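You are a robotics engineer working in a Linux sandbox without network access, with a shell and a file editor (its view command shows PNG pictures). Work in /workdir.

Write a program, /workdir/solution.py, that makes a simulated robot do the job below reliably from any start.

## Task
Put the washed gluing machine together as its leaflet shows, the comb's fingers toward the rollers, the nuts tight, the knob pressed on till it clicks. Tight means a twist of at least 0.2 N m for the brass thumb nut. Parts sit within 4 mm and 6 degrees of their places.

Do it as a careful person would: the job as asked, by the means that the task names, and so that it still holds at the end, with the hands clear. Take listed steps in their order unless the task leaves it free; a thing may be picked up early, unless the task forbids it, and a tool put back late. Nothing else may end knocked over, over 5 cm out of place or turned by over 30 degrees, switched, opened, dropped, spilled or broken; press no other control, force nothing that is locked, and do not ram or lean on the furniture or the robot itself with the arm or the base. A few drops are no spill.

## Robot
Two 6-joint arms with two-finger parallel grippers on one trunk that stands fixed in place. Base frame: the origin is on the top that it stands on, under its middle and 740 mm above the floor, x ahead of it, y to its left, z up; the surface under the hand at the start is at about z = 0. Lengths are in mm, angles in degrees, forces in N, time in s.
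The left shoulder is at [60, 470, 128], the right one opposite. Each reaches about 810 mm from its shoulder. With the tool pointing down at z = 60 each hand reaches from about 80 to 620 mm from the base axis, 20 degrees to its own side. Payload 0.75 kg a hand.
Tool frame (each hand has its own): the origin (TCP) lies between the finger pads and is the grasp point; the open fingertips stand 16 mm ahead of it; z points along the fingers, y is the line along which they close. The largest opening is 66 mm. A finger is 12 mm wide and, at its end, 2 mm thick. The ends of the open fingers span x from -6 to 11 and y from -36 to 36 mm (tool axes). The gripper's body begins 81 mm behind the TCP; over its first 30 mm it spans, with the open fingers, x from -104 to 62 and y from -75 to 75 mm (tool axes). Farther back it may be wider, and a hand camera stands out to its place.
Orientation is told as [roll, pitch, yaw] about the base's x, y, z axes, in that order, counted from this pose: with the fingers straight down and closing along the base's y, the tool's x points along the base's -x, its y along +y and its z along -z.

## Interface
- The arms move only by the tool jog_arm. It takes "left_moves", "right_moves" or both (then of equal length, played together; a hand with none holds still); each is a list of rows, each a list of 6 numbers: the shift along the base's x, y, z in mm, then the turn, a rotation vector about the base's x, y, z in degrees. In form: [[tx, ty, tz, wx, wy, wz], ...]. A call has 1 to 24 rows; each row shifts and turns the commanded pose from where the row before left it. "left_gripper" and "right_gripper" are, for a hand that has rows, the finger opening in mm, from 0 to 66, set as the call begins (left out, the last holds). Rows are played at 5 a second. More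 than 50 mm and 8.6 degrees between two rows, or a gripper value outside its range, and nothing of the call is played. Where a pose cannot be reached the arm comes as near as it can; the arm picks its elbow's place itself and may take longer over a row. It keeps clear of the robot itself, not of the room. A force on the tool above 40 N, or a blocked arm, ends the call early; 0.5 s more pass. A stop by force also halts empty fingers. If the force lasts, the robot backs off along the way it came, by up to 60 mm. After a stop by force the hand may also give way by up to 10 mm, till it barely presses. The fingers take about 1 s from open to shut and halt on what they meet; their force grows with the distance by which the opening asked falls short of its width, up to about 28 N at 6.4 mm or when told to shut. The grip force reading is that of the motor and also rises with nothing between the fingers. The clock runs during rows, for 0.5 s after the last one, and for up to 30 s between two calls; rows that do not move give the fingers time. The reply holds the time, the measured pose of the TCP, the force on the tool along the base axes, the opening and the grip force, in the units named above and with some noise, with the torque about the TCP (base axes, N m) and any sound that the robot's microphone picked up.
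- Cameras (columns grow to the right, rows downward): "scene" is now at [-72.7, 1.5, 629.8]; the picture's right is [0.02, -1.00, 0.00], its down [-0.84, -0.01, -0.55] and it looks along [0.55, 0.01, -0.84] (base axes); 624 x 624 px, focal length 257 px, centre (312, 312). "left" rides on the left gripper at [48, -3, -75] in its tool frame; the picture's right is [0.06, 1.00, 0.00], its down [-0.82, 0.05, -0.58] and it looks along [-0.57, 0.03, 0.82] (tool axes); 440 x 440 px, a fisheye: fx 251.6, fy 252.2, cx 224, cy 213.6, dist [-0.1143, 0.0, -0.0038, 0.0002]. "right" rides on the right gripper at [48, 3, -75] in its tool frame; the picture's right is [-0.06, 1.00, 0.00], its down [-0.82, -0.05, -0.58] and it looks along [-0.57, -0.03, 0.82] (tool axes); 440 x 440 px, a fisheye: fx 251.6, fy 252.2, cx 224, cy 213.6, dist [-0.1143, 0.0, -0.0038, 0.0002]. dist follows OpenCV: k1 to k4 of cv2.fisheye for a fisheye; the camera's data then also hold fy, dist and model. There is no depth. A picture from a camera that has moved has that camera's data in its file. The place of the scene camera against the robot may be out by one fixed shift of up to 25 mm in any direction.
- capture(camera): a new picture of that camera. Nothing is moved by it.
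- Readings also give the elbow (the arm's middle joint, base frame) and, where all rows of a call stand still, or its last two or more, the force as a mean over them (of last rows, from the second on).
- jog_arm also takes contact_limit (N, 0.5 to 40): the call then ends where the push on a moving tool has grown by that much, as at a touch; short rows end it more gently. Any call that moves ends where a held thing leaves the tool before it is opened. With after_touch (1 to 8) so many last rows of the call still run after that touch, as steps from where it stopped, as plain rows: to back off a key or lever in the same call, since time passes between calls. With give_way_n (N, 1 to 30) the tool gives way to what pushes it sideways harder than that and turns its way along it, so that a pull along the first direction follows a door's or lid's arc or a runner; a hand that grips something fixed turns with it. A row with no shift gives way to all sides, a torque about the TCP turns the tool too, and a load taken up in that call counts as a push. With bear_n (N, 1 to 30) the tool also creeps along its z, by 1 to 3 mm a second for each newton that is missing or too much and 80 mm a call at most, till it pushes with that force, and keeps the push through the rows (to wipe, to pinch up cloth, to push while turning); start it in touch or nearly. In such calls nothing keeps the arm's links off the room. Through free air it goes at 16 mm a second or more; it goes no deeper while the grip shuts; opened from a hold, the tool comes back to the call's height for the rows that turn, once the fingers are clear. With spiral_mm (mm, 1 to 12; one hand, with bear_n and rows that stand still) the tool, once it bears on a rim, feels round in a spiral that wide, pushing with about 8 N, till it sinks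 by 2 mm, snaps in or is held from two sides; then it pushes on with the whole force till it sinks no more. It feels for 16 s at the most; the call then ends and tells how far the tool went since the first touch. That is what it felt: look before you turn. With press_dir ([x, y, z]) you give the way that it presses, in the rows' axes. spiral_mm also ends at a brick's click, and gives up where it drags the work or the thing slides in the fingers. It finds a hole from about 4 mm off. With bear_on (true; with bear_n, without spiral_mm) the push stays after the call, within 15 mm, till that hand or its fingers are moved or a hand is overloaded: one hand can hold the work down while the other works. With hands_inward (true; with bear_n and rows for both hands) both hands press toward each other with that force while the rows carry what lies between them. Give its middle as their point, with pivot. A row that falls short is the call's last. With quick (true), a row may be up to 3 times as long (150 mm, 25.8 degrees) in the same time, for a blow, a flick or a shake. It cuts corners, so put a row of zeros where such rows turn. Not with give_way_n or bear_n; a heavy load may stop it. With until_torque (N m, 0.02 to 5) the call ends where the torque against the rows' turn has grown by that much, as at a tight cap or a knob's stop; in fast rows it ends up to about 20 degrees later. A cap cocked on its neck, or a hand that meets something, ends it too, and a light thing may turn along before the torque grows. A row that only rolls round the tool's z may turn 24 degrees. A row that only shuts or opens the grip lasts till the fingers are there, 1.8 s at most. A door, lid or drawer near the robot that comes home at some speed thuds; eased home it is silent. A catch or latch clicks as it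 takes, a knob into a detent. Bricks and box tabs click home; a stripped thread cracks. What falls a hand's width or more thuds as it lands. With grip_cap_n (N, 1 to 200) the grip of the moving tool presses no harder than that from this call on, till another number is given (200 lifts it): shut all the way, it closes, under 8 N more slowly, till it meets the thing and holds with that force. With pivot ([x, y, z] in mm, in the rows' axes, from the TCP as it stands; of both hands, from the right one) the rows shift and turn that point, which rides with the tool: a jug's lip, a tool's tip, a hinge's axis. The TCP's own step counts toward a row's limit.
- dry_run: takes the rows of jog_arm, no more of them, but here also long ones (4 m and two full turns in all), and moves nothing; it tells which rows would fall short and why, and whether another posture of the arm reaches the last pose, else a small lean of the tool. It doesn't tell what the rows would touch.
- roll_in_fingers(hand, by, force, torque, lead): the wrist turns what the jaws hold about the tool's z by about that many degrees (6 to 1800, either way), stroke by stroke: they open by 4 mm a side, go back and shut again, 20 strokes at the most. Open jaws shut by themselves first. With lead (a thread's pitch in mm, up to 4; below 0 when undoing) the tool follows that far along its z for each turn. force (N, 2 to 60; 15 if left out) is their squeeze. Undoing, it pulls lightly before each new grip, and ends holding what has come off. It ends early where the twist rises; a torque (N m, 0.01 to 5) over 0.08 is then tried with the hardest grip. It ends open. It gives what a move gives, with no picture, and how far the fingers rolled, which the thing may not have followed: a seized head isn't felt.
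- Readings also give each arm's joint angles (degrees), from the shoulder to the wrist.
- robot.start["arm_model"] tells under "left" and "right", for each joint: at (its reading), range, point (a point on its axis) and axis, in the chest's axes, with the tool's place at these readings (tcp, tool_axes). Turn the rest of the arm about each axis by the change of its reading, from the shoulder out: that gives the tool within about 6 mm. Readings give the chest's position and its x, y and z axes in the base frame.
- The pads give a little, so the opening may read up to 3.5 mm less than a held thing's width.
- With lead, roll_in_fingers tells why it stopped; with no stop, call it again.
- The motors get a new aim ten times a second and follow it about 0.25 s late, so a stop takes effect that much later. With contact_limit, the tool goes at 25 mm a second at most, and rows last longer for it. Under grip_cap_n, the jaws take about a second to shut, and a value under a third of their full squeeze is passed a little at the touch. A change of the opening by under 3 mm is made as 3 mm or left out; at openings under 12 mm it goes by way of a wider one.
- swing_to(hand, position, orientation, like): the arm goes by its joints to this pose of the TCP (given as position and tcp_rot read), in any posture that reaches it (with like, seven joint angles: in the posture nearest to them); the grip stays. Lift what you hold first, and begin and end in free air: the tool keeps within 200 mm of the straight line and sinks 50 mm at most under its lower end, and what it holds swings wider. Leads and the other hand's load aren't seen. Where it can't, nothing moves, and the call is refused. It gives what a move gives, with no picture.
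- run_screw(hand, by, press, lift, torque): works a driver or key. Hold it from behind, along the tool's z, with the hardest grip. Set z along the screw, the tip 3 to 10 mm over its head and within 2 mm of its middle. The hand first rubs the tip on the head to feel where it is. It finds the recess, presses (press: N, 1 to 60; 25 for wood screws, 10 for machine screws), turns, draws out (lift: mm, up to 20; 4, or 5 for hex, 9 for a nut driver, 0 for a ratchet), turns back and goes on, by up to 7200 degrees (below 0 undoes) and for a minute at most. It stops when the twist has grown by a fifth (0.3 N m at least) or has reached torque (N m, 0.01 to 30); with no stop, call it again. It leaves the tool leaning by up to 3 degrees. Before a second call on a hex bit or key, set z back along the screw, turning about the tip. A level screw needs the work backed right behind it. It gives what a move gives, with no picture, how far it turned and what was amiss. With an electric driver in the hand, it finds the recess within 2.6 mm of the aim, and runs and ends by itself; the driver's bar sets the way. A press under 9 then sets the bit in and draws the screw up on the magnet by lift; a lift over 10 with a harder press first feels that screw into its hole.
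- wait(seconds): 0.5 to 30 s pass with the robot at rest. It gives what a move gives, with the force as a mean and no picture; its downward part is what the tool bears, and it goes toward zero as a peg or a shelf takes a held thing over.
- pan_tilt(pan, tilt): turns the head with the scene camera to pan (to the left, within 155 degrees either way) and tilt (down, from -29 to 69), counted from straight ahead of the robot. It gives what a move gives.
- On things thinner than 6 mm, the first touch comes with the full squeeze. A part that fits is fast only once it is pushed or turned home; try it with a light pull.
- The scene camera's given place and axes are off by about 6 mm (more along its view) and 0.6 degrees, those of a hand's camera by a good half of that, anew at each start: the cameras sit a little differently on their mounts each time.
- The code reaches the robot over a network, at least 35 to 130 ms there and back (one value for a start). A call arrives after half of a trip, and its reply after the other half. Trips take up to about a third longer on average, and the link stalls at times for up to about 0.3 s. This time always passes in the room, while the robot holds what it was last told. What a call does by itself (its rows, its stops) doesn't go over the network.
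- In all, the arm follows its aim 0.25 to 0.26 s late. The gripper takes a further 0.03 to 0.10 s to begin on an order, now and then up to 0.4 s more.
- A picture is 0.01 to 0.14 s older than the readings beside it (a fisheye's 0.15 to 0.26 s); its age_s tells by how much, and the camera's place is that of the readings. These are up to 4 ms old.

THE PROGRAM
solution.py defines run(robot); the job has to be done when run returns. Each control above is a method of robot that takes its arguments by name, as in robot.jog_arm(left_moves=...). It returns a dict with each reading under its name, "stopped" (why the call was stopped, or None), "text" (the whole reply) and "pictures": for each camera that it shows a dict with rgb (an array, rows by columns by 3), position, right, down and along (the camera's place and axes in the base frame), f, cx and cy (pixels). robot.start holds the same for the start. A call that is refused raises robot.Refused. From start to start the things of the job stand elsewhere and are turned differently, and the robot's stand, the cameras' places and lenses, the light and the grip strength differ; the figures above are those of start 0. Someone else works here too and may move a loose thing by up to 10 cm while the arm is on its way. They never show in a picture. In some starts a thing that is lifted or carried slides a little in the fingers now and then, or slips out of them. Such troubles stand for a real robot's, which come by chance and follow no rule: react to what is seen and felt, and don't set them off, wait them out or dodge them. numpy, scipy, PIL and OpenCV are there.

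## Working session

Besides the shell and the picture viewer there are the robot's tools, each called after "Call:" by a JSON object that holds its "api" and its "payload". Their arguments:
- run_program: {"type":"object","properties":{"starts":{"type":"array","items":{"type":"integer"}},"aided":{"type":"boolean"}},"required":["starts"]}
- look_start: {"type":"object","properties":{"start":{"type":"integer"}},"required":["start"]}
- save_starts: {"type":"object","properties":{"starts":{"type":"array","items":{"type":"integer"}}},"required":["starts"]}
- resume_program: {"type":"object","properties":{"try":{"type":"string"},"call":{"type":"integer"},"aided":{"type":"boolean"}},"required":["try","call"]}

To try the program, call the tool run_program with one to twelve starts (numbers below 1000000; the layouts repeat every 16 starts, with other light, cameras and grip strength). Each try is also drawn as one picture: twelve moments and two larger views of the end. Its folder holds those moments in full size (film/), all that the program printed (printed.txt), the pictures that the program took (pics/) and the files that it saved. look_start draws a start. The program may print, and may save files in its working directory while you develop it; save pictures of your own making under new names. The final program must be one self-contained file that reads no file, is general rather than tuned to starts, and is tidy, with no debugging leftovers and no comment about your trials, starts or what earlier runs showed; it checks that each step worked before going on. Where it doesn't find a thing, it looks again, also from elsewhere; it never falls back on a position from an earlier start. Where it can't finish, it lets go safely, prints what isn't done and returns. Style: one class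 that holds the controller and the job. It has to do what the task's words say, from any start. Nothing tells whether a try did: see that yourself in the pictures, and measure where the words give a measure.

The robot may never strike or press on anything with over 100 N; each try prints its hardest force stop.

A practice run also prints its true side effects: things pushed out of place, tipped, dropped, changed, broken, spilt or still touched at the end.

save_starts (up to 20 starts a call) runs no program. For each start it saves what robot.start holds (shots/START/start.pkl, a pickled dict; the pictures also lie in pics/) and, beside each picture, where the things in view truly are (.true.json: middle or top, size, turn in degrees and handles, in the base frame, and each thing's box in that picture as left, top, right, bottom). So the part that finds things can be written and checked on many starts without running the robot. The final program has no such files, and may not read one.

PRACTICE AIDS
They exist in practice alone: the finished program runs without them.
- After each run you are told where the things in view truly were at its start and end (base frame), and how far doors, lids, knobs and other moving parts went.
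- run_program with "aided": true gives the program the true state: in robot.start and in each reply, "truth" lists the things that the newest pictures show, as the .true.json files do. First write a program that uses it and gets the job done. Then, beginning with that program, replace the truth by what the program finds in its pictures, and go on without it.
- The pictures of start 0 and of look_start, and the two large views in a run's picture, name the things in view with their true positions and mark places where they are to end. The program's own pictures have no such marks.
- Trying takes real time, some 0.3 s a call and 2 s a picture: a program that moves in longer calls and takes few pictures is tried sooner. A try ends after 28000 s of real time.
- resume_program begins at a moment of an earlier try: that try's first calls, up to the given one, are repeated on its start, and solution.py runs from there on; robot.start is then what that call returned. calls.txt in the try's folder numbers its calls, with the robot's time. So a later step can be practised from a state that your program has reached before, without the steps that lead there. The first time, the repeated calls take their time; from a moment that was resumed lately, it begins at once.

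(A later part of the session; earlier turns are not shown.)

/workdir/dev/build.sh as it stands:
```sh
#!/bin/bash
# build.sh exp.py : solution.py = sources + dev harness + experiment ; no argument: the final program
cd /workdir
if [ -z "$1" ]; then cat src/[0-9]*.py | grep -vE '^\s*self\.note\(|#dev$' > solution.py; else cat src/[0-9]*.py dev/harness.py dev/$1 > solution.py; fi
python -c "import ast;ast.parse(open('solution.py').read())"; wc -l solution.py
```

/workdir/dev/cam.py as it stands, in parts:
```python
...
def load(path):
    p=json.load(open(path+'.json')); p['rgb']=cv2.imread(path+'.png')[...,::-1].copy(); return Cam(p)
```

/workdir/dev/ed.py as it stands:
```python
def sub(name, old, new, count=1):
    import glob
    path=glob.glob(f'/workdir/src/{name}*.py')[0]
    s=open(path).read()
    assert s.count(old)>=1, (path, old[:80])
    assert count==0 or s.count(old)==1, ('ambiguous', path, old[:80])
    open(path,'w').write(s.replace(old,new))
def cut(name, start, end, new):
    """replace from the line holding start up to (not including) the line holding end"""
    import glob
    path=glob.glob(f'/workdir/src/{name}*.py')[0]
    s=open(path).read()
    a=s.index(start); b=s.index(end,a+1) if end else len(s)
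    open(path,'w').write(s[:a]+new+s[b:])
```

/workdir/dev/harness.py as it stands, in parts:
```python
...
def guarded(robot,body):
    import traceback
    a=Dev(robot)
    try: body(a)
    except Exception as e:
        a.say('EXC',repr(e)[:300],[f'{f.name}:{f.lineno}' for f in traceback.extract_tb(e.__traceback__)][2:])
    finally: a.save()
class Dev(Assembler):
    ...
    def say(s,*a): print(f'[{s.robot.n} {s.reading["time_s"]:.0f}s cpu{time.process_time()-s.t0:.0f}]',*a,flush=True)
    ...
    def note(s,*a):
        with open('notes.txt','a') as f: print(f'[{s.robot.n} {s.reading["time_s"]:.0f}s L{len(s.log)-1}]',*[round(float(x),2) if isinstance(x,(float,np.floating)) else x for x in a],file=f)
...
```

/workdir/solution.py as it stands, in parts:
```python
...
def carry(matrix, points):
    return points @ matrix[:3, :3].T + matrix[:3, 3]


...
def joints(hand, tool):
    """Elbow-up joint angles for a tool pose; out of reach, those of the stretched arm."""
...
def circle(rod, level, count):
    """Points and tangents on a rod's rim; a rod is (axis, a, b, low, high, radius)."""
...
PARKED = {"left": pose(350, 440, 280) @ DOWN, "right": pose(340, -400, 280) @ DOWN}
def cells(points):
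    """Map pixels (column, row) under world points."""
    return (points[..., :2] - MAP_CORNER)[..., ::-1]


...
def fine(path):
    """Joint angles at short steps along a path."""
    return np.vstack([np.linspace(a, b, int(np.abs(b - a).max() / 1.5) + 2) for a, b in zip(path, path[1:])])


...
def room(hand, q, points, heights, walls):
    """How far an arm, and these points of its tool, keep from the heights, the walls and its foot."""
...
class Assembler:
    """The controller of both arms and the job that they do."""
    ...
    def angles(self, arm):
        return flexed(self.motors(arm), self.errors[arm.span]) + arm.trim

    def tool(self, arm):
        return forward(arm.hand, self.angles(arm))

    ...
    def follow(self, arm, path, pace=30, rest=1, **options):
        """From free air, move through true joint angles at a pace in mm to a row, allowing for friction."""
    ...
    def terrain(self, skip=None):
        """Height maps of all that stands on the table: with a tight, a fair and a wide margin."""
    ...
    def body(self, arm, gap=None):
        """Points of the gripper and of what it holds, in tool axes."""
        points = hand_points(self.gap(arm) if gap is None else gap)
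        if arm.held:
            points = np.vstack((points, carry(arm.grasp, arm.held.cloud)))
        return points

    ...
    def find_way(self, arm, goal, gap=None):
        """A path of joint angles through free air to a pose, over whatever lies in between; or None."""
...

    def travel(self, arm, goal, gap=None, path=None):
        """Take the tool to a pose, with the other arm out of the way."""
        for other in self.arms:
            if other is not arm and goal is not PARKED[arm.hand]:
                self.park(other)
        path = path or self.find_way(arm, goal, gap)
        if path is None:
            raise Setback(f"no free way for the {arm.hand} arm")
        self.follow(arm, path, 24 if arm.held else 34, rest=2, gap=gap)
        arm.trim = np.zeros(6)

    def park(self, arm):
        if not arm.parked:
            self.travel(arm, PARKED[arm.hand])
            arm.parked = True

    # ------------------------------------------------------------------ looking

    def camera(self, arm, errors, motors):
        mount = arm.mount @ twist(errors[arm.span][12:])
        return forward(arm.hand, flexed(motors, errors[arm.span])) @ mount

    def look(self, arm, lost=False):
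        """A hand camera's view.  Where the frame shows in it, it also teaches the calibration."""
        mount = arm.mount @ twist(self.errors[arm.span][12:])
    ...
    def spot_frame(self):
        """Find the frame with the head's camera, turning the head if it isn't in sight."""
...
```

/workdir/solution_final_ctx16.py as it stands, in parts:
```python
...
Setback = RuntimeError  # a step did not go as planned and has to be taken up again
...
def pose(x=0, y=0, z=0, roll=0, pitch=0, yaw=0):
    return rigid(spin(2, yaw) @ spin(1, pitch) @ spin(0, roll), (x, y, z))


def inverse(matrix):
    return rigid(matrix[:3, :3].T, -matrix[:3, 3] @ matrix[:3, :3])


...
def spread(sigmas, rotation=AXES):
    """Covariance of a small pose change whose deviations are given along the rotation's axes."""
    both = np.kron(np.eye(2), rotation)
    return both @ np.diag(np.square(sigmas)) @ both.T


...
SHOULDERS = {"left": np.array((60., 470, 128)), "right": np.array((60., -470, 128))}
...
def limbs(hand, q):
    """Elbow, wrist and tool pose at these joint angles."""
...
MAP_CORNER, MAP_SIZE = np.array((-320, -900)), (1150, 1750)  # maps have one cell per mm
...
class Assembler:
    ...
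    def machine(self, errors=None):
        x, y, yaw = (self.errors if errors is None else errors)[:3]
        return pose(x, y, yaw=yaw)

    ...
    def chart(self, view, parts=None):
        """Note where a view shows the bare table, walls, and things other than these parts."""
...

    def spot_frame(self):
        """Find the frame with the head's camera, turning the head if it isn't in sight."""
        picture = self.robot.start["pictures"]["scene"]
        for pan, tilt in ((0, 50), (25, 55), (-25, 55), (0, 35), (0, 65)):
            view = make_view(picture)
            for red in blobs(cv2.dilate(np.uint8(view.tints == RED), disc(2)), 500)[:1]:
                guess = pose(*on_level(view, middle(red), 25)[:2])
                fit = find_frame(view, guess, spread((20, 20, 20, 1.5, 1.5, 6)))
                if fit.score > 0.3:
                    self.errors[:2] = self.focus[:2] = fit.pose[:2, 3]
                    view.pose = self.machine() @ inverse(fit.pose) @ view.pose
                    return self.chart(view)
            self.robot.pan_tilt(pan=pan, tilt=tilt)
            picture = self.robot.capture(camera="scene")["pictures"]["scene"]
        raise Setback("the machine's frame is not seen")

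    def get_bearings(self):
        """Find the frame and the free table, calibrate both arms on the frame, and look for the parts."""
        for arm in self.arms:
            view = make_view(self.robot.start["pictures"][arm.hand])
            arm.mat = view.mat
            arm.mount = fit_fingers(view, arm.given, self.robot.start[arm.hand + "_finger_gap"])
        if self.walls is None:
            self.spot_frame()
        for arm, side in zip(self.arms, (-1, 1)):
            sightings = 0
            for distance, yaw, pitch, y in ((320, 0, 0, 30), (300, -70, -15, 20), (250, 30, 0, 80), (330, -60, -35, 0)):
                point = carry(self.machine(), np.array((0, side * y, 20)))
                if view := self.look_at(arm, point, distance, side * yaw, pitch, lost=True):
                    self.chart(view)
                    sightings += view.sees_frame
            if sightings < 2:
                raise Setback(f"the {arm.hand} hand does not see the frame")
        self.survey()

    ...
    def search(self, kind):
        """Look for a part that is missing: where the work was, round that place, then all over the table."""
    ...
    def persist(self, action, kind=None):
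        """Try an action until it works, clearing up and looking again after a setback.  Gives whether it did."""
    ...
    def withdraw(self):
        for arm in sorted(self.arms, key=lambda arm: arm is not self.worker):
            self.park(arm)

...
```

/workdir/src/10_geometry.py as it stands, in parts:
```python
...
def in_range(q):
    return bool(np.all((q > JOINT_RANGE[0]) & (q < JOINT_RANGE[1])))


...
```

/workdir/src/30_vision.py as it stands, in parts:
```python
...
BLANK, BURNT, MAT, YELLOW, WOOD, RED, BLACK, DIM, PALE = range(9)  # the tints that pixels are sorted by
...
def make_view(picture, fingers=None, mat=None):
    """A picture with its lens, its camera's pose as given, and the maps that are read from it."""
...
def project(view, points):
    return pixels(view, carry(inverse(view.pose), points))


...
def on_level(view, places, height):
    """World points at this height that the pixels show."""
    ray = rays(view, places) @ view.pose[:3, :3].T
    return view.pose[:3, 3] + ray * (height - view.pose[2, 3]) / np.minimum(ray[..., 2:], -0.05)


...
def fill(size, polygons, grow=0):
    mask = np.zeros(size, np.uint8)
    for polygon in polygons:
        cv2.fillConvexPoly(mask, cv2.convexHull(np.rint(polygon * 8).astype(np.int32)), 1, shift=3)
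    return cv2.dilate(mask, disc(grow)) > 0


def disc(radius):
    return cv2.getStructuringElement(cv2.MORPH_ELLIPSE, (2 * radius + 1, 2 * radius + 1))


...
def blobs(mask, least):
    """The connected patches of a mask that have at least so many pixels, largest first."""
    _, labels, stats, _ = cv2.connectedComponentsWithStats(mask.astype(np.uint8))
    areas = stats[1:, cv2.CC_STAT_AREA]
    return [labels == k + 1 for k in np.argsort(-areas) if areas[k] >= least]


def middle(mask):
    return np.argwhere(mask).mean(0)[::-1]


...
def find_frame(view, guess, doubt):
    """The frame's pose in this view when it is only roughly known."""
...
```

```bash
cd /workdir/dev; cat > t_first.py <<'E'
import sys,pickle,glob,importlib.util,numpy as np,cv2,time
spec=importlib.util.spec_from_file_location('S','/workdir/solution.py'); S=importlib.util.module_from_spec(spec); spec.loader.exec_module(S)
cv2.setNumThreads(0)
tiles=[]
for n in sys.argv[2:]:
    class R: start=pickle.load(open(f'/workdir/shots/{n}/start.pkl','rb'))
    a=S.Assembler(R)
    try: a.spot_frame()
    except Exception as e: print(n,'EXC',e); continue
    T=a.terrain(); out=[]
    img=np.zeros((*S.MAP_SIZE,3),np.uint8); img[a.seen]=60; img[a.bare]=(0,140,0); img[a.pale&~a.bare]=(160,160,160); img[a.walls<0,2]=255
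    for arm in a.arms:
        q=a.angles(arm); pts=a.body(arm)
        out.append((arm.hand,a.tool(arm)[:3,3].round(),round(float(S.room(arm.hand,q,pts,T.tight,T.walls))),round(float(S.room(arm.hand,S.joints(arm.hand,S.PARKED[arm.hand]),pts,T.tight,T.walls))),a.find_way(arm,S.PARKED[arm.hand]) is not None))
        for t in (a.tool(arm),S.PARKED[arm.hand]):
            for c in S.cells(S.carry(t,pts)).astype(int): cv2.circle(img,c,5,(255,255,0),-1)
    print(n,int(n)%16,out,flush=True)
    im=cv2.resize(img[::-1,::-1],(525,345),interpolation=cv2.INTER_AREA); cv2.putText(im,n,(5,20),0,.7,(255,255,255),2); tiles.append(im)
while len(tiles)%3: tiles.append(0*tiles[0])
cv2.imwrite(sys.argv[1],np.vstack([np.hstack(tiles[i:i+3]) for i in range(0,min(len(tiles),9),3)]))
E
python t_first.py /tmp/a.png 1059 2003 2019 2035 2051 2067 3 35 51
```

```text
1059 3 [('right', array([ 304., -288.,  341.]), 83, 87, True), ('left', array([290.,  24., 257.]), 43, -16, False)]
2003 3 [('right', array([ 400., -390.,  270.]), 100, 85, True), ('left', array([396., 472., 264.]), 143, 143, True)]
2019 3 [('right', array([ 373., -312.,  270.]), 61, 109, True), ('left', array([396., 471., 264.]), 148, 143, True)]
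2035 3 [('right', array([ 300., -339.,  270.]), 74, 97, True), ('left', array([396., 471., 265.]), 140, 143, True)]
2051 3 [('right', array([ 273., -317.,  357.]), 91, 115, True), ('left', array([300., 470., 323.]), 94, 143, True)]
2067 3 [('right', array([ 326., -344.,  310.]), 87, 95, True), ('left', array([299., 470., 305.]), 93, 143, True)]
3 3 [('right', array([ 270., -229.,  318.]), 90, 101, True), ('left', array([300., 470., 314.]), 93, 143, True)]
35 3 [('right', array([ 331., -331.,  270.]), 88, 95, True), ('left', array([396., 471., 265.]), 146, 143, True)]
51 3 [('right', array([ 317., -274.,  296.]), 84, 85, True), ('left', array([396., 471., 290.]), 162, 143, True)]
```

View /tmp/a.png

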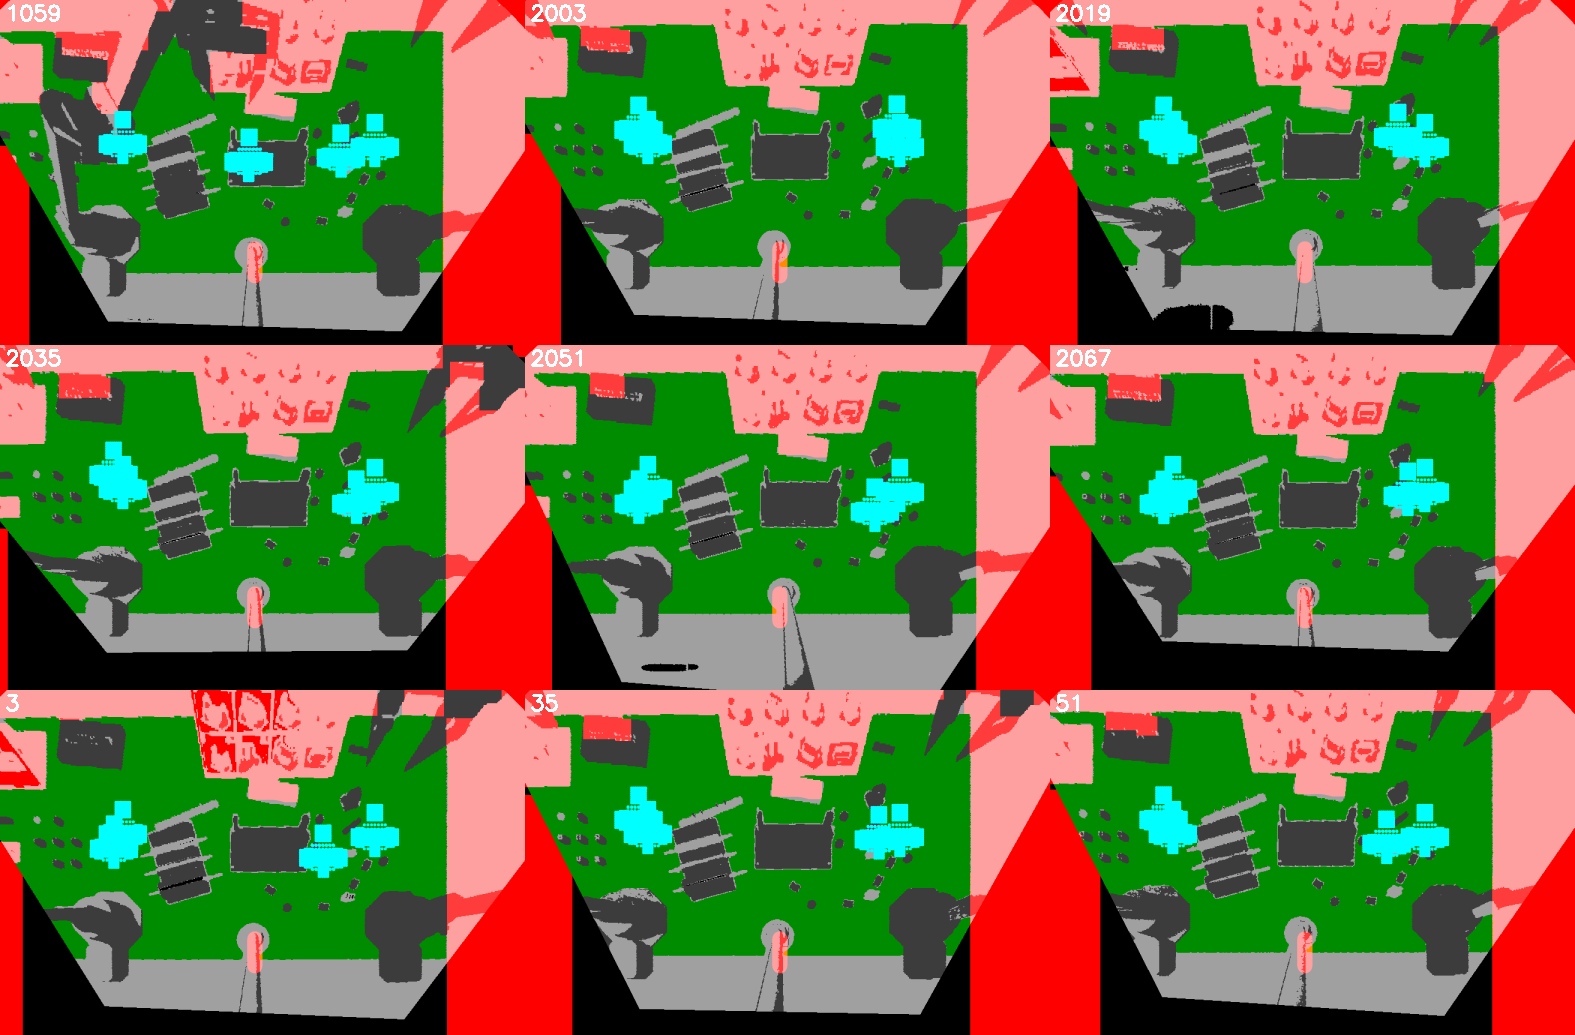

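View /workdir/runs/075_start1059/pics/000_scene.png

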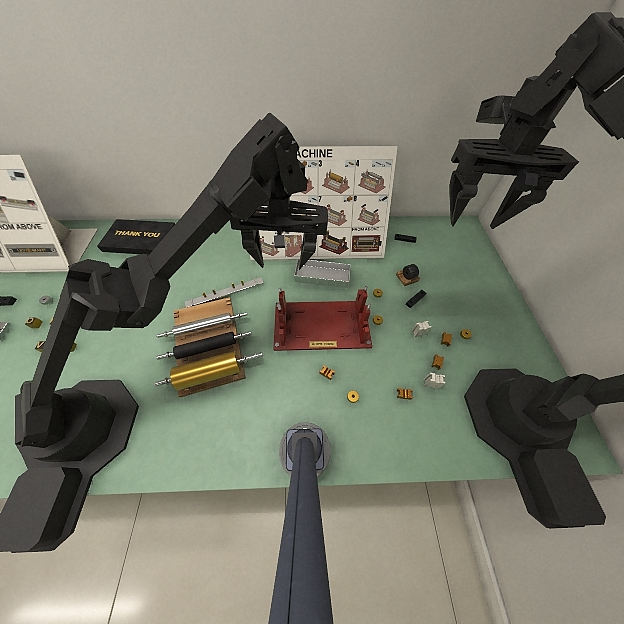

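```bash
cd /workdir/dev; python - <<'E'
import json,glob,re,numpy as np
D={}
for p in glob.glob('/workdir/runs/*/pics/000_left.json')+glob.glob('/workdir/shots/*/pics/000_left.json'):
    n=int(re.search(r'(\d+)/pics',p).group(1))
    try: L=json.load(open(p)); R=json.load(open(p.replace('left','right')))
    except Exception: continue
    D.setdefault(n,(np.round(L['position']),np.round(R['position']),p))
print(len(D))
L=np.array([d[0] for d in D.values()]); R=np.array([d[1] for d in D.values()])
print(np.percentile(L,[0,5,25,50,75,95,100],axis=0)); print(np.percentile(R,[0,5,25,50,75,95,100],axis=0))
for n,d in sorted(D.items()):
    if d[0][1]<400 or d[1][1]>-170: print(n,n%16,d[0],d[1],d[2].split('/')[3])
E
grep -n "^def limbs" -A14 ../src/10_geometry.py; grep -n "^def make_view" -A40 ../src/30_vision.py; grep -n "^def silhouette" -A12 ../src/*.py; grep -n "^def fill" -A10 ../src/*.py; grep -n "BURNT" ../src/20_models.py ../src/30_vision.py | head -5; grep -n "UPPER_CORNERS" ../src/*.py | head -2; grep -n "^def project" -A12 ../src/30_vision.py
```

```text
153
[[222.  18. 332.]
 [232.  28. 338.]
 [239.  67. 340.]
 [254. 465. 344.]
 [349. 467. 378.]
 [350. 468. 399.]
 [351. 469. 400.]]
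[[ 202.  -477.   342. ]
 [ 227.2 -438.4  344. ]
 [ 251.  -344.   345. ]
 [ 267.  -277.   346. ]
 [ 289.  -200.   388. ]
 [ 331.  -159.6  419.4]
 [ 369.  -114.   447. ]]
1 1 [232.  72. 343.] [ 267. -159.  344.] 1
2 2 [237.  50. 344.] [ 233. -215.  401.] 2
4 4 [240.  25. 343.] [ 282. -256.  345.] 4
5 5 [238.  43. 344.] [ 267. -274.  396.] 5
6 6 [229.  79. 344.] [ 249. -194.  342.] 6
8 8 [287. 111. 344.] [ 263. -166.  344.] 048_start8
13 13 [234.  64. 343.] [ 236. -210.  372.] 13
15 15 [238.  41. 344.] [ 291. -244.  345.] 047_start15
22 6 [291.  98. 344.] [ 269. -156.  344.] 052_start22
33 1 [284. 120. 344.] [ 252. -188.  389.] 33
34 2 [234.  63. 344.] [ 251. -187.  344.] 34
36 4 [238.  39. 343.] [ 251. -187.  345.] 36
38 6 [225.  94. 384.] [ 217. -114.  379.] 38
40 8 [234.  62. 344.] [ 295. -238.  344.] 40
41 9 [241.  27. 342.] [ 272. -268.  345.] 41
45 13 [240.  31. 343.] [ 291. -243.  345.] 45
47 15 [237.  44. 344.] [ 241. -204.  383.] 47
48 0 [240.  26. 344.] [ 232. -215.  403.] 48
49 1 [289. 106. 344.] [ 276. -139.  344.] 49
50 2 [237.  49. 344.] [ 244. -200.  345.] 50
200 8 [233.  67. 344.] [ 266. -161.  344.] 049_start200
216 8 [288. 110. 344.] [ 264. -164.  344.] 049_start216
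223 15 [238.  36. 343.] [ 261. -280.  392.] 049_start223
228 4 [234.  62. 343.] [ 254. -182.  345.] 049_start228
229 5 [235.  56. 344.] [ 279. -259.  370.] 049_start229
230 6 [282. 125. 344.] [ 261. -170.  344.] 050_start230
233 9 [239.  35. 343.] [ 285. -251.  345.] 050_start233
241 1 [231.  74. 344.] [ 252. -186.  344.] 050_start241
245 5 [238.  38. 343.] [ 289. -314.  380.] 054_start245
248 8 [287. 111. 344.] [ 252. -186.  344.] 054_start248
253 13 [239.  35. 343.] [ 243. -199.  345.] 054_start253
257 1 [230.  77. 343.] [ 266. -160.  369.] 055_start257
258 2 [232.  70. 344.] [ 282. -255.  345.] 055_start258
260 4 [238.  34. 343.] [ 289. -246.  345.] 055_start260
262 6 [236.  52. 344.] [ 251. -188.  344.] 055_start262
264 8 [289. 105. 344.] [ 245. -198.  365.] 074_start264
1007 15 [238.  33. 343.] [ 243. -200.  345.] 049_start1007
1009 1 [232.  70. 343.] [ 263. -166.  344.] 062_start1009
1012 4 [238.  40. 343.] [ 319. -293.  345.] 056_start1012
1014 6 [288. 107. 344.] [ 267. -159.  344.] 062_start1014
1016 8 [290. 103. 344.] [ 245. -198.  368.] 060_start1016
1023 15 [240.  27. 343.] [ 265. -276.  385.] 057_start1023
1025 1 [284. 121. 344.] [ 258. -176.  344.] 063_start1025
1026 2 [238.  42. 344.] [ 246. -196.  344.] 063_start1026
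1028 4 [234.  59. 343.] [ 271. -268.  345.] 063_start1028
1029 5 [239.  31. 345.] [ 306. -302.  345.] 063_start1029
1030 6 [230.  78. 344.] [ 252. -187.  375.] 063_start1030
1032 8 [234.  61. 344.] [ 257. -178.  344.] 064_start1032
1037 13 [240.  28. 343.] [ 264. -278.  346.] 064_start1037
1039 15 [237.  43. 343.] [ 242. -201.  345.] 064_start1039
1041 1 [234.  61. 343.] [ 265. -163.  344.] 074_start1041
1044 4 [240.  23. 342.] [ 321. -290.  345.] 067_start1044
1046 6 [284. 121. 344.] [ 263. -166.  344.] 067_start1046
1048 8 [231.  74. 344.] [ 266. -161.  344.] 066_start1048
1053 13 [240.  28. 342.] [ 300. -274.  345.] 066_start1053
1057 1 [290. 102. 343.] [ 274. -144.  344.] 075_start1057
1058 2 [239.  37. 343.] [ 229. -220.  393.] 075_start1058
1059 3 [243.  18. 332.] [ 258. -284.  416.] 075_start1059
1062 6 [222. 101. 380.] [ 247. -194.  344.] 075_start1062
2001 1 [287. 112. 344.] [ 264. -166.  375.] 2001
2002 2 [240.  27. 344.] [ 288. -249.  345.] 2002
2006 6 [290. 101. 344.] [ 214. -122.  382.] 2006
2008 8 [236.  52. 344.] [ 273. -147.  344.] 2008
2013 13 [234.  63. 343.] [ 281. -256.  345.] 2013
95:def limbs(hand, q):
96-    """Elbow, wrist and tool pose at these joint angles."""
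97-    upper = spin(2, q[0]) @ spin(1, q[1])
98-    fore = upper @ spin(1, q[2])
99-    elbow = SHOULDERS[hand] + UPPER_ARM * upper[:, 2]
100-    wrist = elbow + FOREARM * fore[:, 2]
101-    rotation = fore @ spin(2, q[3]) @ spin(1, q[4]) @ spin(2, q[5])
102-    return elbow, wrist, rigid(rotation, wrist + HAND * rotation[:, 2])
103-
104-
105-def forward(hand, q):
106-    return limbs(hand, q)[2]
107-
108-
109-def joints(hand, tool):
15:def make_view(picture, fingers=None, mat=None):
16-    """A picture with its lens, its camera's pose as given, and the maps that are read from it."""
17-    rgb = np.asarray(picture["rgb"], np.float32)
18-    u, _, v = np.linalg.svd(np.array([picture[k] for k in ("right", "down", "along")], float).T)
19-    view = Record(pose=rigid(u @ v, picture["position"]), bend=picture.get("dist"), rgb=rgb,
20-                  focal=np.array((picture["f"], picture.get("fy", picture["f"]))),
21-                  centre=np.array((picture["cx"], picture["cy"])) - 0.5,
22-                  light=cv2.GaussianBlur((rgb + 6) ** GAMMA, (0, 0), 0.6))
23-    view.free = np.zeros(rgb.shape[:2], bool)
24-    view.free[3:-3, 3:-3] = True
25-    if view.bend is not None:
26-        rows, columns = np.indices(view.free.shape)
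27-        view.free &= np.hypot(columns - view.centre[0], rows - view.centre[1]) < 231
28-    if fingers:
29-        view.free &= ~finger_mask(view, *fingers)
30-    paint(view, mat)
31-    return view
32-
33-
34-def paint(view, mat=None):
35-    """Sort the pixels by their colour beside that of the green mat, and map the edges by direction.
36-
37-    The mat is the greenest thing in sight, or the one that is like the mat of an earlier view.
38-    """
39-    rgb = cv2.GaussianBlur(view.rgb, (0, 0), 0.7) + 12
40-    logs = np.log(rgb)
41-    lit = view.free & (rgb[..., 1] > 65) & (rgb.max(2) < 260)
42-    hues = cv2.blur(logs[..., ::2] - logs[..., 1:2], (5, 5))
43-    if mat is None:
44-        alike = lit & (hues[..., 0] < np.percentile(hues[lit, 0], 4) + 0.07)
45-    else:
46-        alike = lit & (norm(hues - (mat[::2] - mat[1])) < 0.08)
47-    view.mat = np.median(logs[alike], 0) if mat is None or alike.sum() > 4000 else mat
48-    logs -= view.mat
49-    warm, cool = logs[..., 0] - logs[..., 1], logs[..., 2] - logs[..., 1]
50-    view.tints = np.select(
51-        (~view.free,
52-         (cool < -0.14) & (cool < -0.72 * warm),
53-         (warm > 0.29) & (cool < -0.2 * warm),
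54-         warm > 0.33,
55-         logs[..., 1] < -0.85,
../src/30_vision.py:115:def silhouette(view, shape, place, grow=0):
../src/30_vision.py-116-    seen = inverse(view.pose) @ place
../src/30_vision.py-117-    return fill(view.free.shape, [pixels(view, carry(seen, piece)) for piece in shape.pieces], grow)
../src/30_vision.py-118-
../src/30_vision.py-119-
../src/30_vision.py-120-def finger_mask(view, mount, gap):
../src/30_vision.py-121-    levels = (TIP[2], 5, -10, -25, -36, -44, -52, -62, -81)
../src/30_vision.py-122-    pieces = [np.vstack((finger_section(a, gap), finger_section(b, gap))) * (1, side, 1)
../src/30_vision.py-123-              for side in SIDES for a, b in zip(levels, levels[1:])]
../src/30_vision.py-124-    pieces += [np.array(list(itertools.product((-30, 10), (y, y + 20), (-81, -90))))
../src/30_vision.py-125-               for y in range(-80, 80, 20)]
../src/30_vision.py-126-    return fill(view.free.shape, [pixels(view, carry(inverse(mount), p)) for p in pieces], 2)
../src/30_vision.py-127-
../src/30_vision.py:104:def fill(size, polygons, grow=0):
../src/30_vision.py-105-    mask = np.zeros(size, np.uint8)
../src/30_vision.py-106-    for polygon in polygons:
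../src/30_vision.py-107-        cv2.fillConvexPoly(mask, cv2.convexHull(np.rint(polygon * 8).astype(np.int32)), 1, shift=3)
../src/30_vision.py-108-    return cv2.dilate(mask, disc(grow)) > 0
../src/30_vision.py-109-
../src/30_vision.py-110-
../src/30_vision.py-111-def disc(radius):
../src/30_vision.py-112-    return cv2.getStructuringElement(cv2.MORPH_ELLIPSE, (2 * radius + 1, 2 * radius + 1))
../src/30_vision.py-113-
../src/30_vision.py-114-
../src/30_vision.py:6:BLANK, BURNT, MAT, YELLOW, WOOD, RED, BLACK, DIM, PALE = range(9)  # the tints that pixels are sorted by
../src/30_vision.py:59:        (BLANK, YELLOW, WOOD, RED, BLACK, MAT, BURNT, DIM), PALE)
../src/10_geometry.py:85:UPPER_CORNERS = np.array(((-22, 40, 0), (-22, -40, 0)))  # of the housing at the upper arm's bend
../src/40_table.py:83:    corners = carry(pose(*SHOULDERS[hand], yaw=q[0]), 300 * spin(1, q[1] - 11.3)[:, 2] + UPPER_CORNERS)
77:def project(view, points):
78-    return pixels(view, carry(inverse(view.pose), points))
79-
80-
81-def rays(view, places):
82-    """Unit directions, in camera axes, in which pixels look."""
83-    flat = (np.asarray(places, float) - view.centre) / view.focal
84-    bent = norm(flat) + 1e-9
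85-    angle = np.arctan(bent)
86-    for _ in range(0 if view.bend is None else 12):
87-        angle = np.minimum(bent / np.polyval((*view.bend[::-1], 1), angle * angle), 1.45)
88-    return np.concatenate((flat * (np.sin(angle) / bent)[..., None], np.cos(angle)[..., None]), -1)
89-
```

```bash
cd /workdir; cp -r src src_bak16; grep -n "parked" src/*.py; sed -n 55,60p src/30_vision.py; cd dev; python - <<'E'
from ed import *
cut('50','    def spot_frame(self):','    def get_bearings(self):','''    def spot_frame(self):
        """Find the frame and chart the table with the head's camera, turning the head if need be."""
        for pan, tilt in ((0, 50), (25, 55), (-25, 55), (0, 35), (0, 65)):
            view = make_view(self.robot.capture(camera="scene")["pictures"]["scene"])
            for red in blobs(cv2.dilate(np.uint8(view.tints == RED), disc(2)), 500)[:1]:
                guess = pose(*on_level(view, middle(red), 25)[:2])
                fit = find_frame(view, guess, spread((20, 20, 20, 1.5, 1.5, 6)))
                self.note('FRAME', fit.score, fit.length)
                if fit.score > 0.3:
                    self.errors[:2] = self.focus[:2] = fit.pose[:2, 3]
                    view.pose = self.machine() @ inverse(fit.pose) @ view.pose
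                    for arm in self.arms:
                        if not arm.parked:  # where it catches the light, it would pass for a wall
                            view.tints[arm_mask(view, arm.hand, self.angles(arm)) & (view.tints > BLACK)] = BLACK
                    return self.chart(view)
            self.robot.pan_tilt(pan=pan, tilt=tilt)
        raise Setback("the machine's frame is not seen")

''')
sub('50','''            self.spot_frame()
        for arm, side''','''            self.spot_frame()
            self.withdraw()
            self.spot_frame()  # now the arms hide nothing
        for arm, side''')
sub('30','''def finger_mask(view, mount, gap):''','''def arm_mask(view, hand, q):
    cube = np.array(list(itertools.product((-50, 50), repeat=3)))
    ends = [project(view, joint + cube) for joint in (SHOULDERS[hand], *limbs(hand, q)[:2])]
    return fill(view.free.shape, [np.vstack(link) for link in zip(ends, ends[1:])])


def finger_mask(view, mount, gap):''')
E
./build.sh; sed -i "s/    a=S.Assembler(R)/    R.capture=lambda camera:R.start\n    a=S.Assembler(R)/" t_first.py; python t_first.py /tmp/a.png 1059 1 2 4 5 6 13 2008 47
```

```text
src/50_control.py:9:                            slack=np.zeros(6), trim=np.zeros(6), idle=[0.1], parked=False)
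src/50_control.py:54:        arm.parked = False
src/50_control.py:242:        if not arm.parked:
src/50_control.py:244:            arm.parked = True
src/60_handle.py:486:            elif not arm.parked:
         logs[..., 1] < -0.85,
         warm + np.maximum(cool, 0) < 0.11,
         rgb.max(2) > 260,
         logs[..., 1] < -0.55),
        (BLANK, YELLOW, WOOD, RED, BLACK, MAT, BURNT, DIM), PALE)
    soft = cv2.GaussianBlur(16 * np.sqrt(view.rgb + 6), (0, 0), 1)
2182 solution.py
1059 3 [('right', array([ 304., -288.,  341.]), 106, 139, True), ('left', array([290.,  24., 257.]), 43, 143, True)]
1 1 [('right', array([ 313., -163.,  269.]), 116, 139, True), ('left', array([278.,  76., 268.]), 119, 143, True)]
2 2 [('right', array([ 278., -219.,  326.]), 134, 126, True), ('left', array([283.,  55., 268.]), 36, 143, True)]
4 4 [('right', array([ 327., -260.,  270.]), 102, 130, True), ('left', array([287.,  30., 267.]), 142, 141, True)]
5 5 [('right', array([ 313., -278.,  322.]), 109, 139, True), ('left', array([284.,  48., 269.]), 57, 135, True)]
6 6 [('right', array([ 294., -197.,  269.]), 136, 139, True), ('left', array([276.,  83., 269.]), 51, 143, True)]
13 13 [('right', array([ 282., -214.,  297.]), 133, 101, True), ('left', array([281.,  69., 268.]), 126, 143, True)]
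2008 8 [('right', array([ 319., -151.,  269.]), 2, 128, True), ('left', array([283.,  57., 269.]), 38, 143, True)]
47 15 [('right', array([ 287., -208.,  308.]), 102, 139, True), ('left', array([284.,  48., 268.]), 61, 143, True)]
```

View /tmp/a.png

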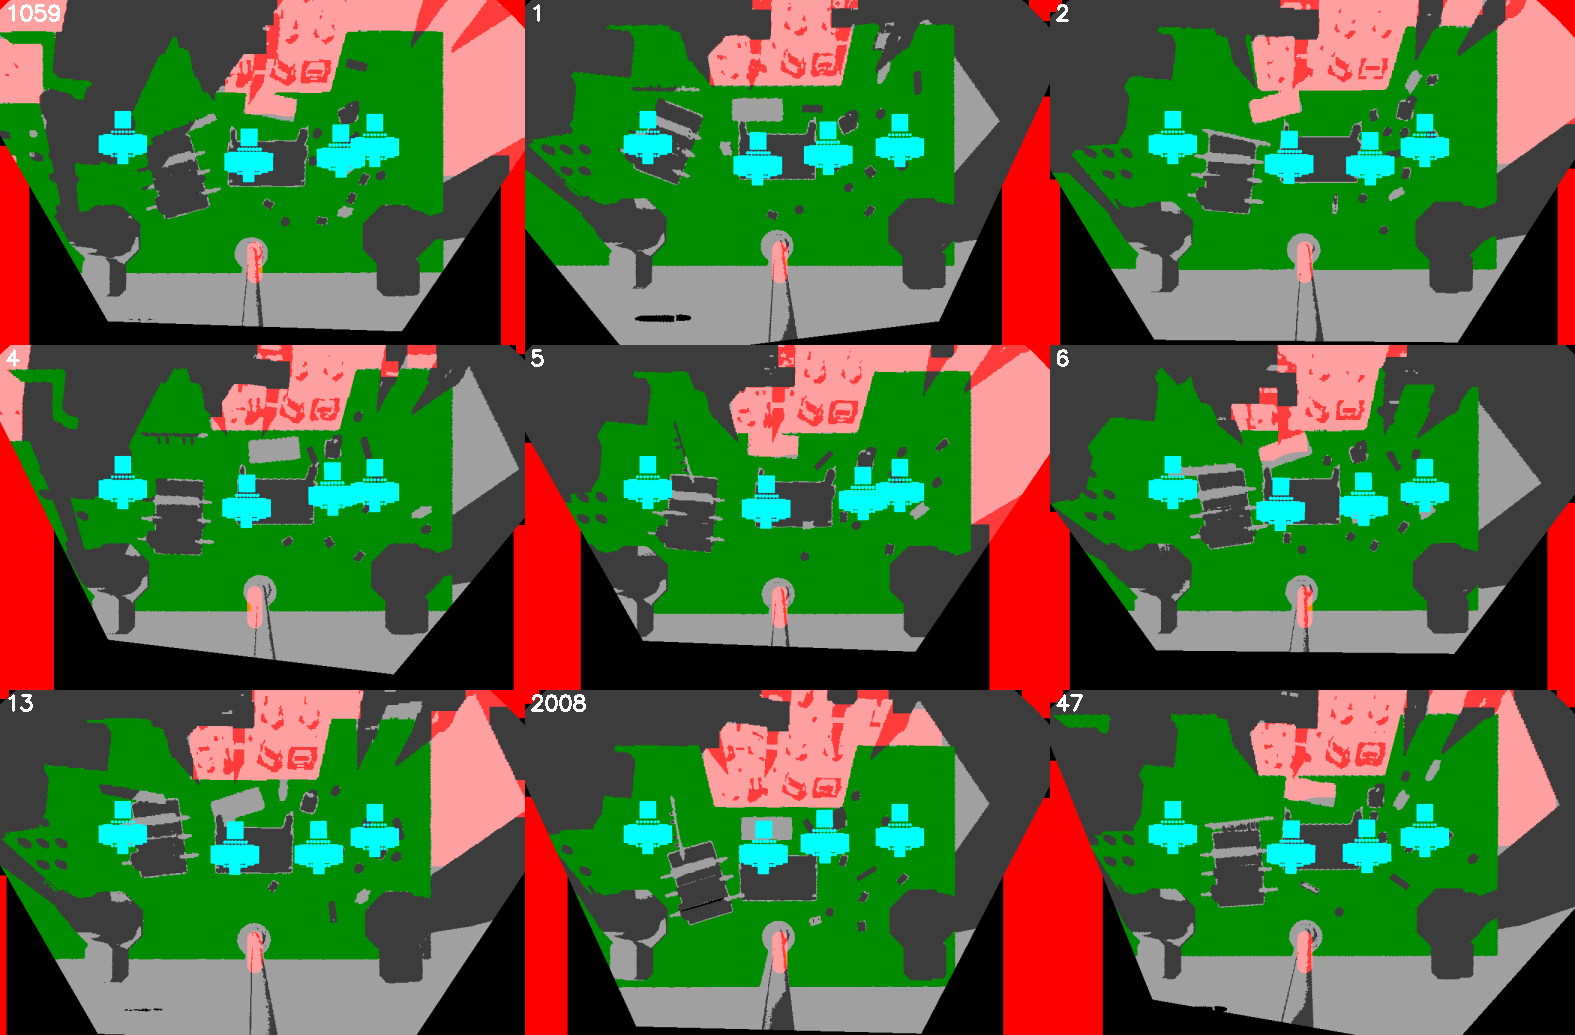

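```bash
cd /workdir/dev; python - <<'E'
from ed import *
sub('50','''    def spot_frame(self):
        """Find the frame and chart the table with the head's camera, turning the head if need be."""''','''    def spot_frame(self, intruder=None):
        """Find the frame and chart the table with the head's camera, turning the head if need be.

        An arm that intrudes on the view is blacked out: where it catches the light, it would pass for a wall.
        """''')
sub('50','''                    for arm in self.arms:
                        if not arm.parked:  # where it catches the light, it would pass for a wall
                            view.tints[arm_mask(view, arm.hand, self.angles(arm)) & (view.tints > BLACK)] = BLACK
''','''                    if intruder:
                        view.tints[arm_mask(view, intruder.hand, self.angles(intruder)) & (view.tints > BLACK)] = BLACK
''')
sub('50','''            self.spot_frame()
            self.withdraw()
            self.spot_frame()  # now the arms hide nothing
''','''            self.spot_frame(intruder=self.arms[1])
            self.park(self.arms[1])
            self.spot_frame()
''')
E
./build.sh; cat > t_first2.py <<'E'
import sys,pickle,glob,importlib.util,numpy as np,cv2,os
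def load(p):
    spec=importlib.util.spec_from_file_location('S',p); S=importlib.util.module_from_spec(spec); spec.loader.exec_module(S); return S
S=load('/workdir/solution.py'); cv2.setNumThreads(0)
N=sorted(int(n) for n in os.listdir('/workdir/shots'))
def make(n,mask):
    class R: start=pickle.load(open(f'/workdir/shots/{n}/start.pkl','rb'))
    R.capture=lambda camera:R.start
    a=S.Assembler(R)
    if mask is not None: a.spot_frame(a.arms[1] if mask else None)
    return a
for lay in range(int(sys.argv[1]),16,2):
    ns=[n for n in N if n%16==lay]; mid=[n for n in ns if make(n,None).reading['left_position'][1]<300]
    refs=[n for n in ns if n not in mid]; ref=make(refs[0],False) if refs else None; out=[]
    for n in ns:
        a=make(n,True); arm=a.arms[1]; path=a.find_way(arm,S.PARKED['left'])
        if path is None: out.append((n,'NONE')); continue
        r=ref or make(n,False); T=r.terrain()
        m=[S.room('left',q,a.body(arm),T.tight,T.walls) for q in S.fine([a.angles(arm),*path])]
        out.append((n,'mid' if n in mid else '',round(float(m[0])),round(float(min(m)))))
    print(lay,refs[:1],out,flush=True)
E
python t_first2.py 0 > /tmp/0.txt & python t_first2.py 1 > /tmp/1.txt; wait; cat /tmp/0.txt /tmp/1.txt; awk 'length>120' ../solution.py | wc -l
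```

```text
2184 solution.py
0 [0] [(0, '', 163, 143), (32, '', 163, 143), (48, 'mid', 72, 37), (2000, '', 93, 93)]
2 [] [(2, 'mid', 36, 36), (34, 'mid', 50, 50), (50, 'mid', 28, 28), (2002, 'mid', 146, 29)]
4 [2004] [(4, 'mid', 148, 55), (36, 'mid', 150, 60), (2004, '', 149, 143)]
6 [] [(6, 'mid', 51, 30), (38, 'mid', 157, 74), (2006, 'mid', 90, 41)]
8 [] [(8, 'mid', -3, -3), (40, 'mid', 39, 39), (2008, 'mid', 38, 38)]
10 [10] [(10, '', 18, 9), (42, '', 18, 9), (2010, '', -1, -1)]
12 [12] [(12, '', 93, 93), (44, '', 93, 93), (2012, '', 93, 93)]
14 [14] [(14, '', 138, 138), (46, '', 138, 138), (2014, '', 93, 93)]
1 [] [(1, 'mid', 119, 57), (33, 'mid', 82, 39), (49, 'mid', 109, 62), (2001, 'mid', 87, 43)]
3 [3] [(3, '', 93, 93), (35, '', 157, 143), (51, '', 157, 143), (1059, 'mid', 57, 57), (2003, '', 157, 143), (2019, '', 157, 143), (2035, '', 157, 143), (2051, '', 94, 94), (2067, '', 93, 93)]
5 [37] [(5, 'mid', 63, 63), (37, '', 147, 143), (2005, '', 93, 93)]
7 [7] [(7, '', 62, 53), (39, '', 62, 53), (2007, '', 62, 53)]
9 [9] [(9, '', 93, 93), (41, 'mid', 51, 51), (2009, '', 93, 93)]
11 [11] [(11, '', 146, 143), (43, '', 93, 93), (2011, '', 145, 143)]
13 [] [(13, 'mid', 126, 45), (45, 'mid', 141, 38), (2013, 'mid', 142, 62)]
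15 [31] [(15, 'mid', 139, 50), (31, '', 84, 75), (47, 'mid', 139, 52)]
0
```

```bash
cd /workdir/dev; grep -n "PARKED" ../src/*.py; grep -n "^def pose" -A3 ../src/10_geometry.py; python - <<'E'
from ed import *
cut('50','    def travel(self, arm, goal, gap=None, path=None):','    # ------------------------------------------------------------------ looking','''    def take_way(self, arm, path, gap=None):
        if path is None:
            raise Setback(f"no free way for the {arm.hand} arm")
        self.follow(arm, path, 24 if arm.held else 34, rest=2, gap=gap)
        arm.trim = np.zeros(6)

    def travel(self, arm, goal, gap=None, path=None):
        """Take the tool to a pose, with the other arm out of the way."""
        for other in self.arms:
            if other is not arm:
                self.park(other)
        self.take_way(arm, path or self.find_way(arm, goal, gap), gap)

    def park(self, arm):
        """Take a hand to its own side; nearer to the shoulder if there is no room at its usual place."""
        if not arm.parked:
            ways = (self.find_way(arm, pose(-back) @ PARKED[arm.hand]) for back in (0, 35, 70))
            self.take_way(arm, next(filter(None, ways), None))
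            arm.parked = True

''')
E
./build.sh; python - <<'E'
import importlib.util
spec=importlib.util.spec_from_file_location('S','/workdir/solution.py'); S=importlib.util.module_from_spec(spec); spec.loader.exec_module(S)
for h in ('left','right'):
    for b in (0,35,70):
        q=S.joints(h,S.pose(-b)@S.PARKED[h]); print(h,b,q.round(),S.in_range(q))
E
python t_first.py /tmp/a.png 10 2010 7
```

```text
../src/40_table.py:10:PARKED = {"left": pose(350, 440, 280) @ DOWN, "right": pose(340, -400, 280) @ DOWN}
../src/50_control.py:233:            if other is not arm and goal is not PARKED[arm.hand]:
../src/50_control.py:243:            self.travel(arm, PARKED[arm.hand])
35:def pose(x=0, y=0, z=0, roll=0, pitch=0, yaw=0):
36-    return rigid(spin(2, yaw) @ spin(1, pitch) @ spin(0, roll), (x, y, z))
37-
38-
2188 solution.py
left 0 [-6. -1. 82.  0. 99. -6.] True
left 35 [-7. -7. 88.  0. 99. -7.] True
left 70 [ -8. -14.  93.   0. 101.  -8.] True
right 0 [14. -1. 83. -0. 99. 14.] True
right 35 [16. -8. 88. -0. 99. 16.] True
right 70 [ 18. -14.  93.  -0. 101.  18.] True
10 10 [('right', array([ 308., -417.,  271.]), 106, 75, True), ('left', array([395., 469., 265.]), 18, 9, True)]
2010 10 [('right', array([ 318., -480.,  343.]), 111, 96, True), ('left', array([300., 469., 324.]), 93, 137, True)]
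7 7 [('right', array([ 362., -420.,  270.]), 100, 91, True), ('left', array([396., 472., 264.]), 62, 53, True)]
```

View /tmp/a.png

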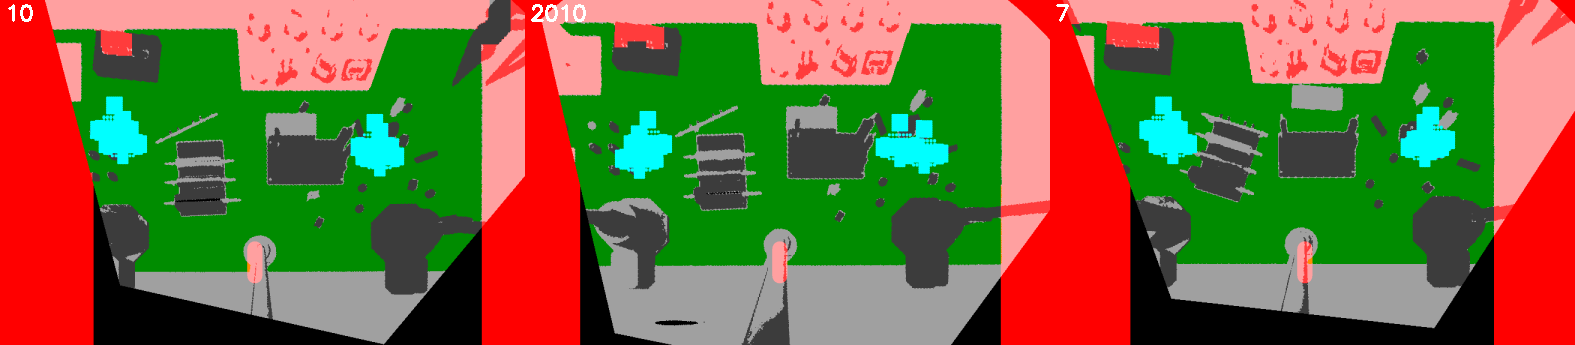

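```bash
cd /workdir/dev; python - <<'E'
from ed import *
sub('50','''        for pan, tilt in ((0, 50), (25, 55), (-25, 55), (0, 35), (0, 65)):
''','''        for pan, tilt in ((0, 56), (20, 55), (-20, 55), (0, 40), (0, 65)):
            self.robot.pan_tilt(pan=pan, tilt=tilt)
''')
sub('50','''                    return self.chart(view)
            self.robot.pan_tilt(pan=pan, tilt=tilt)
''','''                    return self.chart(view)
''')
sub('50',"with the head's camera, turning the head if need be.","with the head's camera, looking straight ahead first.")
E
cat > e_first.py <<'E'
def body(a):
    a.dump=lambda p:None; spot=a.spot_frame
    def spot2(*x,**k):
        spot(*x,**k)
        img=np.zeros((*MAP_SIZE,3),np.uint8); img[a.seen]=60; img[a.bare]=(0,140,0); img[a.pale&~a.bare]=(160,160,160); img[a.walls<0,2]=255
        cv2.imwrite('map.png',cv2.resize(img[::-1,::-1],(420,276),interpolation=cv2.INTER_AREA)); a.say('frame',a.errors[:2])
    a.spot_frame=spot2
    a.persist(a.get_bearings); a.persist(a.withdraw)
def run(robot): guarded(robot,body)
E
./build.sh e_first.py; sed -n '/def spot_frame/,$p' ../src/50_control.py
```

```text
2320 solution.py
    def spot_frame(self, intruder=None):
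        """Find the frame and chart the table with the head's camera, looking straight ahead first.

        An arm that intrudes on the view is blacked out: where it catches the light, it would pass for a wall.
        """
        for pan, tilt in ((0, 56), (20, 55), (-20, 55), (0, 40), (0, 65)):
            self.robot.pan_tilt(pan=pan, tilt=tilt)
            view = make_view(self.robot.capture(camera="scene")["pictures"]["scene"])
            for red in blobs(cv2.dilate(np.uint8(view.tints == RED), disc(2)), 500)[:1]:
                guess = pose(*on_level(view, middle(red), 25)[:2])
                fit = find_frame(view, guess, spread((20, 20, 20, 1.5, 1.5, 6)))
                self.note('FRAME', fit.score, fit.length)
                if fit.score > 0.3:
                    self.errors[:2] = self.focus[:2] = fit.pose[:2, 3]
                    view.pose = self.machine() @ inverse(fit.pose) @ view.pose
                    if intruder:
                        view.tints[arm_mask(view, intruder.hand, self.angles(intruder)) & (view.tints > BLACK)] = BLACK
                    return self.chart(view)
        raise Setback("the machine's frame is not seen")

    def get_bearings(self):
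        """Find the frame and the free table, calibrate both arms on the frame, and look for the parts."""
        for arm in self.arms:
            view = make_view(self.robot.start["pictures"][arm.hand])
            arm.mat = view.mat
            arm.mount = fit_fingers(view, arm.given, self.robot.start[arm.hand + "_finger_gap"])
        if self.walls is None:
            self.spot_frame(intruder=self.arms[1])
            self.park(self.arms[1])
            self.spot_frame()
        for arm, side in zip(self.arms, (-1, 1)):
            sightings = 0
            for distance, yaw, pitch, y in ((320, 0, 0, 30), (300, -70, -15, 20), (250, 30, 0, 80), (330, -60, -35, 0)):
                point = carry(self.machine(), np.array((0, side * y, 20)))
                if view := self.look_at(arm, point, distance, side * yaw, pitch, lost=True):
                    self.chart(view)
                    sightings += view.sees_frame
            if sightings < 2:
                raise Setback(f"the {arm.hand} hand does not see the frame")
        self.survey()
```

Call:
{"api": "run_program", "payload": {"starts": [1059,10,7,8,6,2012], "aided": true}}

```text
start 1059: the program ran to its end; ended at 171 s after 54 calls; force stops 0; side effects: none; picture: runs/077_start1059/film.png
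truly, at the start (base frame, mm): 
truly, at the end (base frame, mm): 
[2 0s cpu1] frame [281.04 -39.01]
[5 7s cpu2] frame [280.67 -38.86]
[53 164s cpu67] complete [297.00 -47.00]

start 10: the program ran to its end; ended at 194 s after 60 calls; force stops 0; side effects: none; picture: runs/077_start10/film.png
truly, at the start (base frame, mm): 
truly, at the end (base frame, mm): 
[2 0s cpu1] frame [ 287.61 -169.06]
[5 4s cpu2] frame [ 287.70 -169.06]
[59 187s cpu84] complete [ 298.00 -148.00]

start 7: the program ran to its end; ended at 182 s after 58 calls; force stops 0; side effects: none; picture: runs/077_start7/film.png
truly, at the start (base frame, mm): 
truly, at the end (base frame, mm): 
[2 0s cpu1] frame [310.16 -39.48]
[5 4s cpu2] frame [310.09 -39.44]
[57 175s cpu77] stee:2 [294.00 -50.00]

start 8: the program ran to its end; ended at 221 s after 66 calls; force stops 0; side effects: none; picture: runs/077_start8/film.png
truly, at the start (base frame, mm): 
truly, at the end (base frame, mm): 
[2 0s cpu1] frame [208.25   3.03]
[5 8s cpu4] frame [208.24   3.01]
[65 212s cpu100] complete [200.00   2.00]

start 6: the program ran to its end; ended at 192 s after 60 calls; force stops 0; side effects: none; picture: runs/077_start6/film.png
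truly, at the start (base frame, mm): 
truly, at the end (base frame, mm): 
[2 0s cpu1] frame [303.22   9.32]
[5 7s cpu2] frame [303.38   9.21]
[59 185s cpu77] complete [300.00   2.00]

start 2012: the program ran to its end; ended at 204 s after 61 calls; force stops 0; side effects: none; picture: runs/077_start2012/film.png
truly, at the start (base frame, mm): 
truly, at the end (base frame, mm): 
[2 0s cpu1] frame [187.69 -56.79]
[5 4s cpu2] frame [187.67 -56.83]
[60 196s cpu83] comb:2 [201.00 -51.00]
```

```bash
cd /workdir; grep -h "FRAME" runs/076*/notes.txt; python - <<'E'
import cv2,glob,numpy as np
T=[cv2.imread(p) for p in sorted(glob.glob('/workdir/runs/076*/map.png'))]
cv2.imwrite('/tmp/a.png',np.vstack([np.hstack(T[:3]),np.hstack(T[3:6])]))
E
```

```text
grep: runs/076*/notes.txt: No such file or directory
Traceback (most recent call last):
  File "<stdin>", line 3, in <module>
ValueError: need at least one array to concatenate
```

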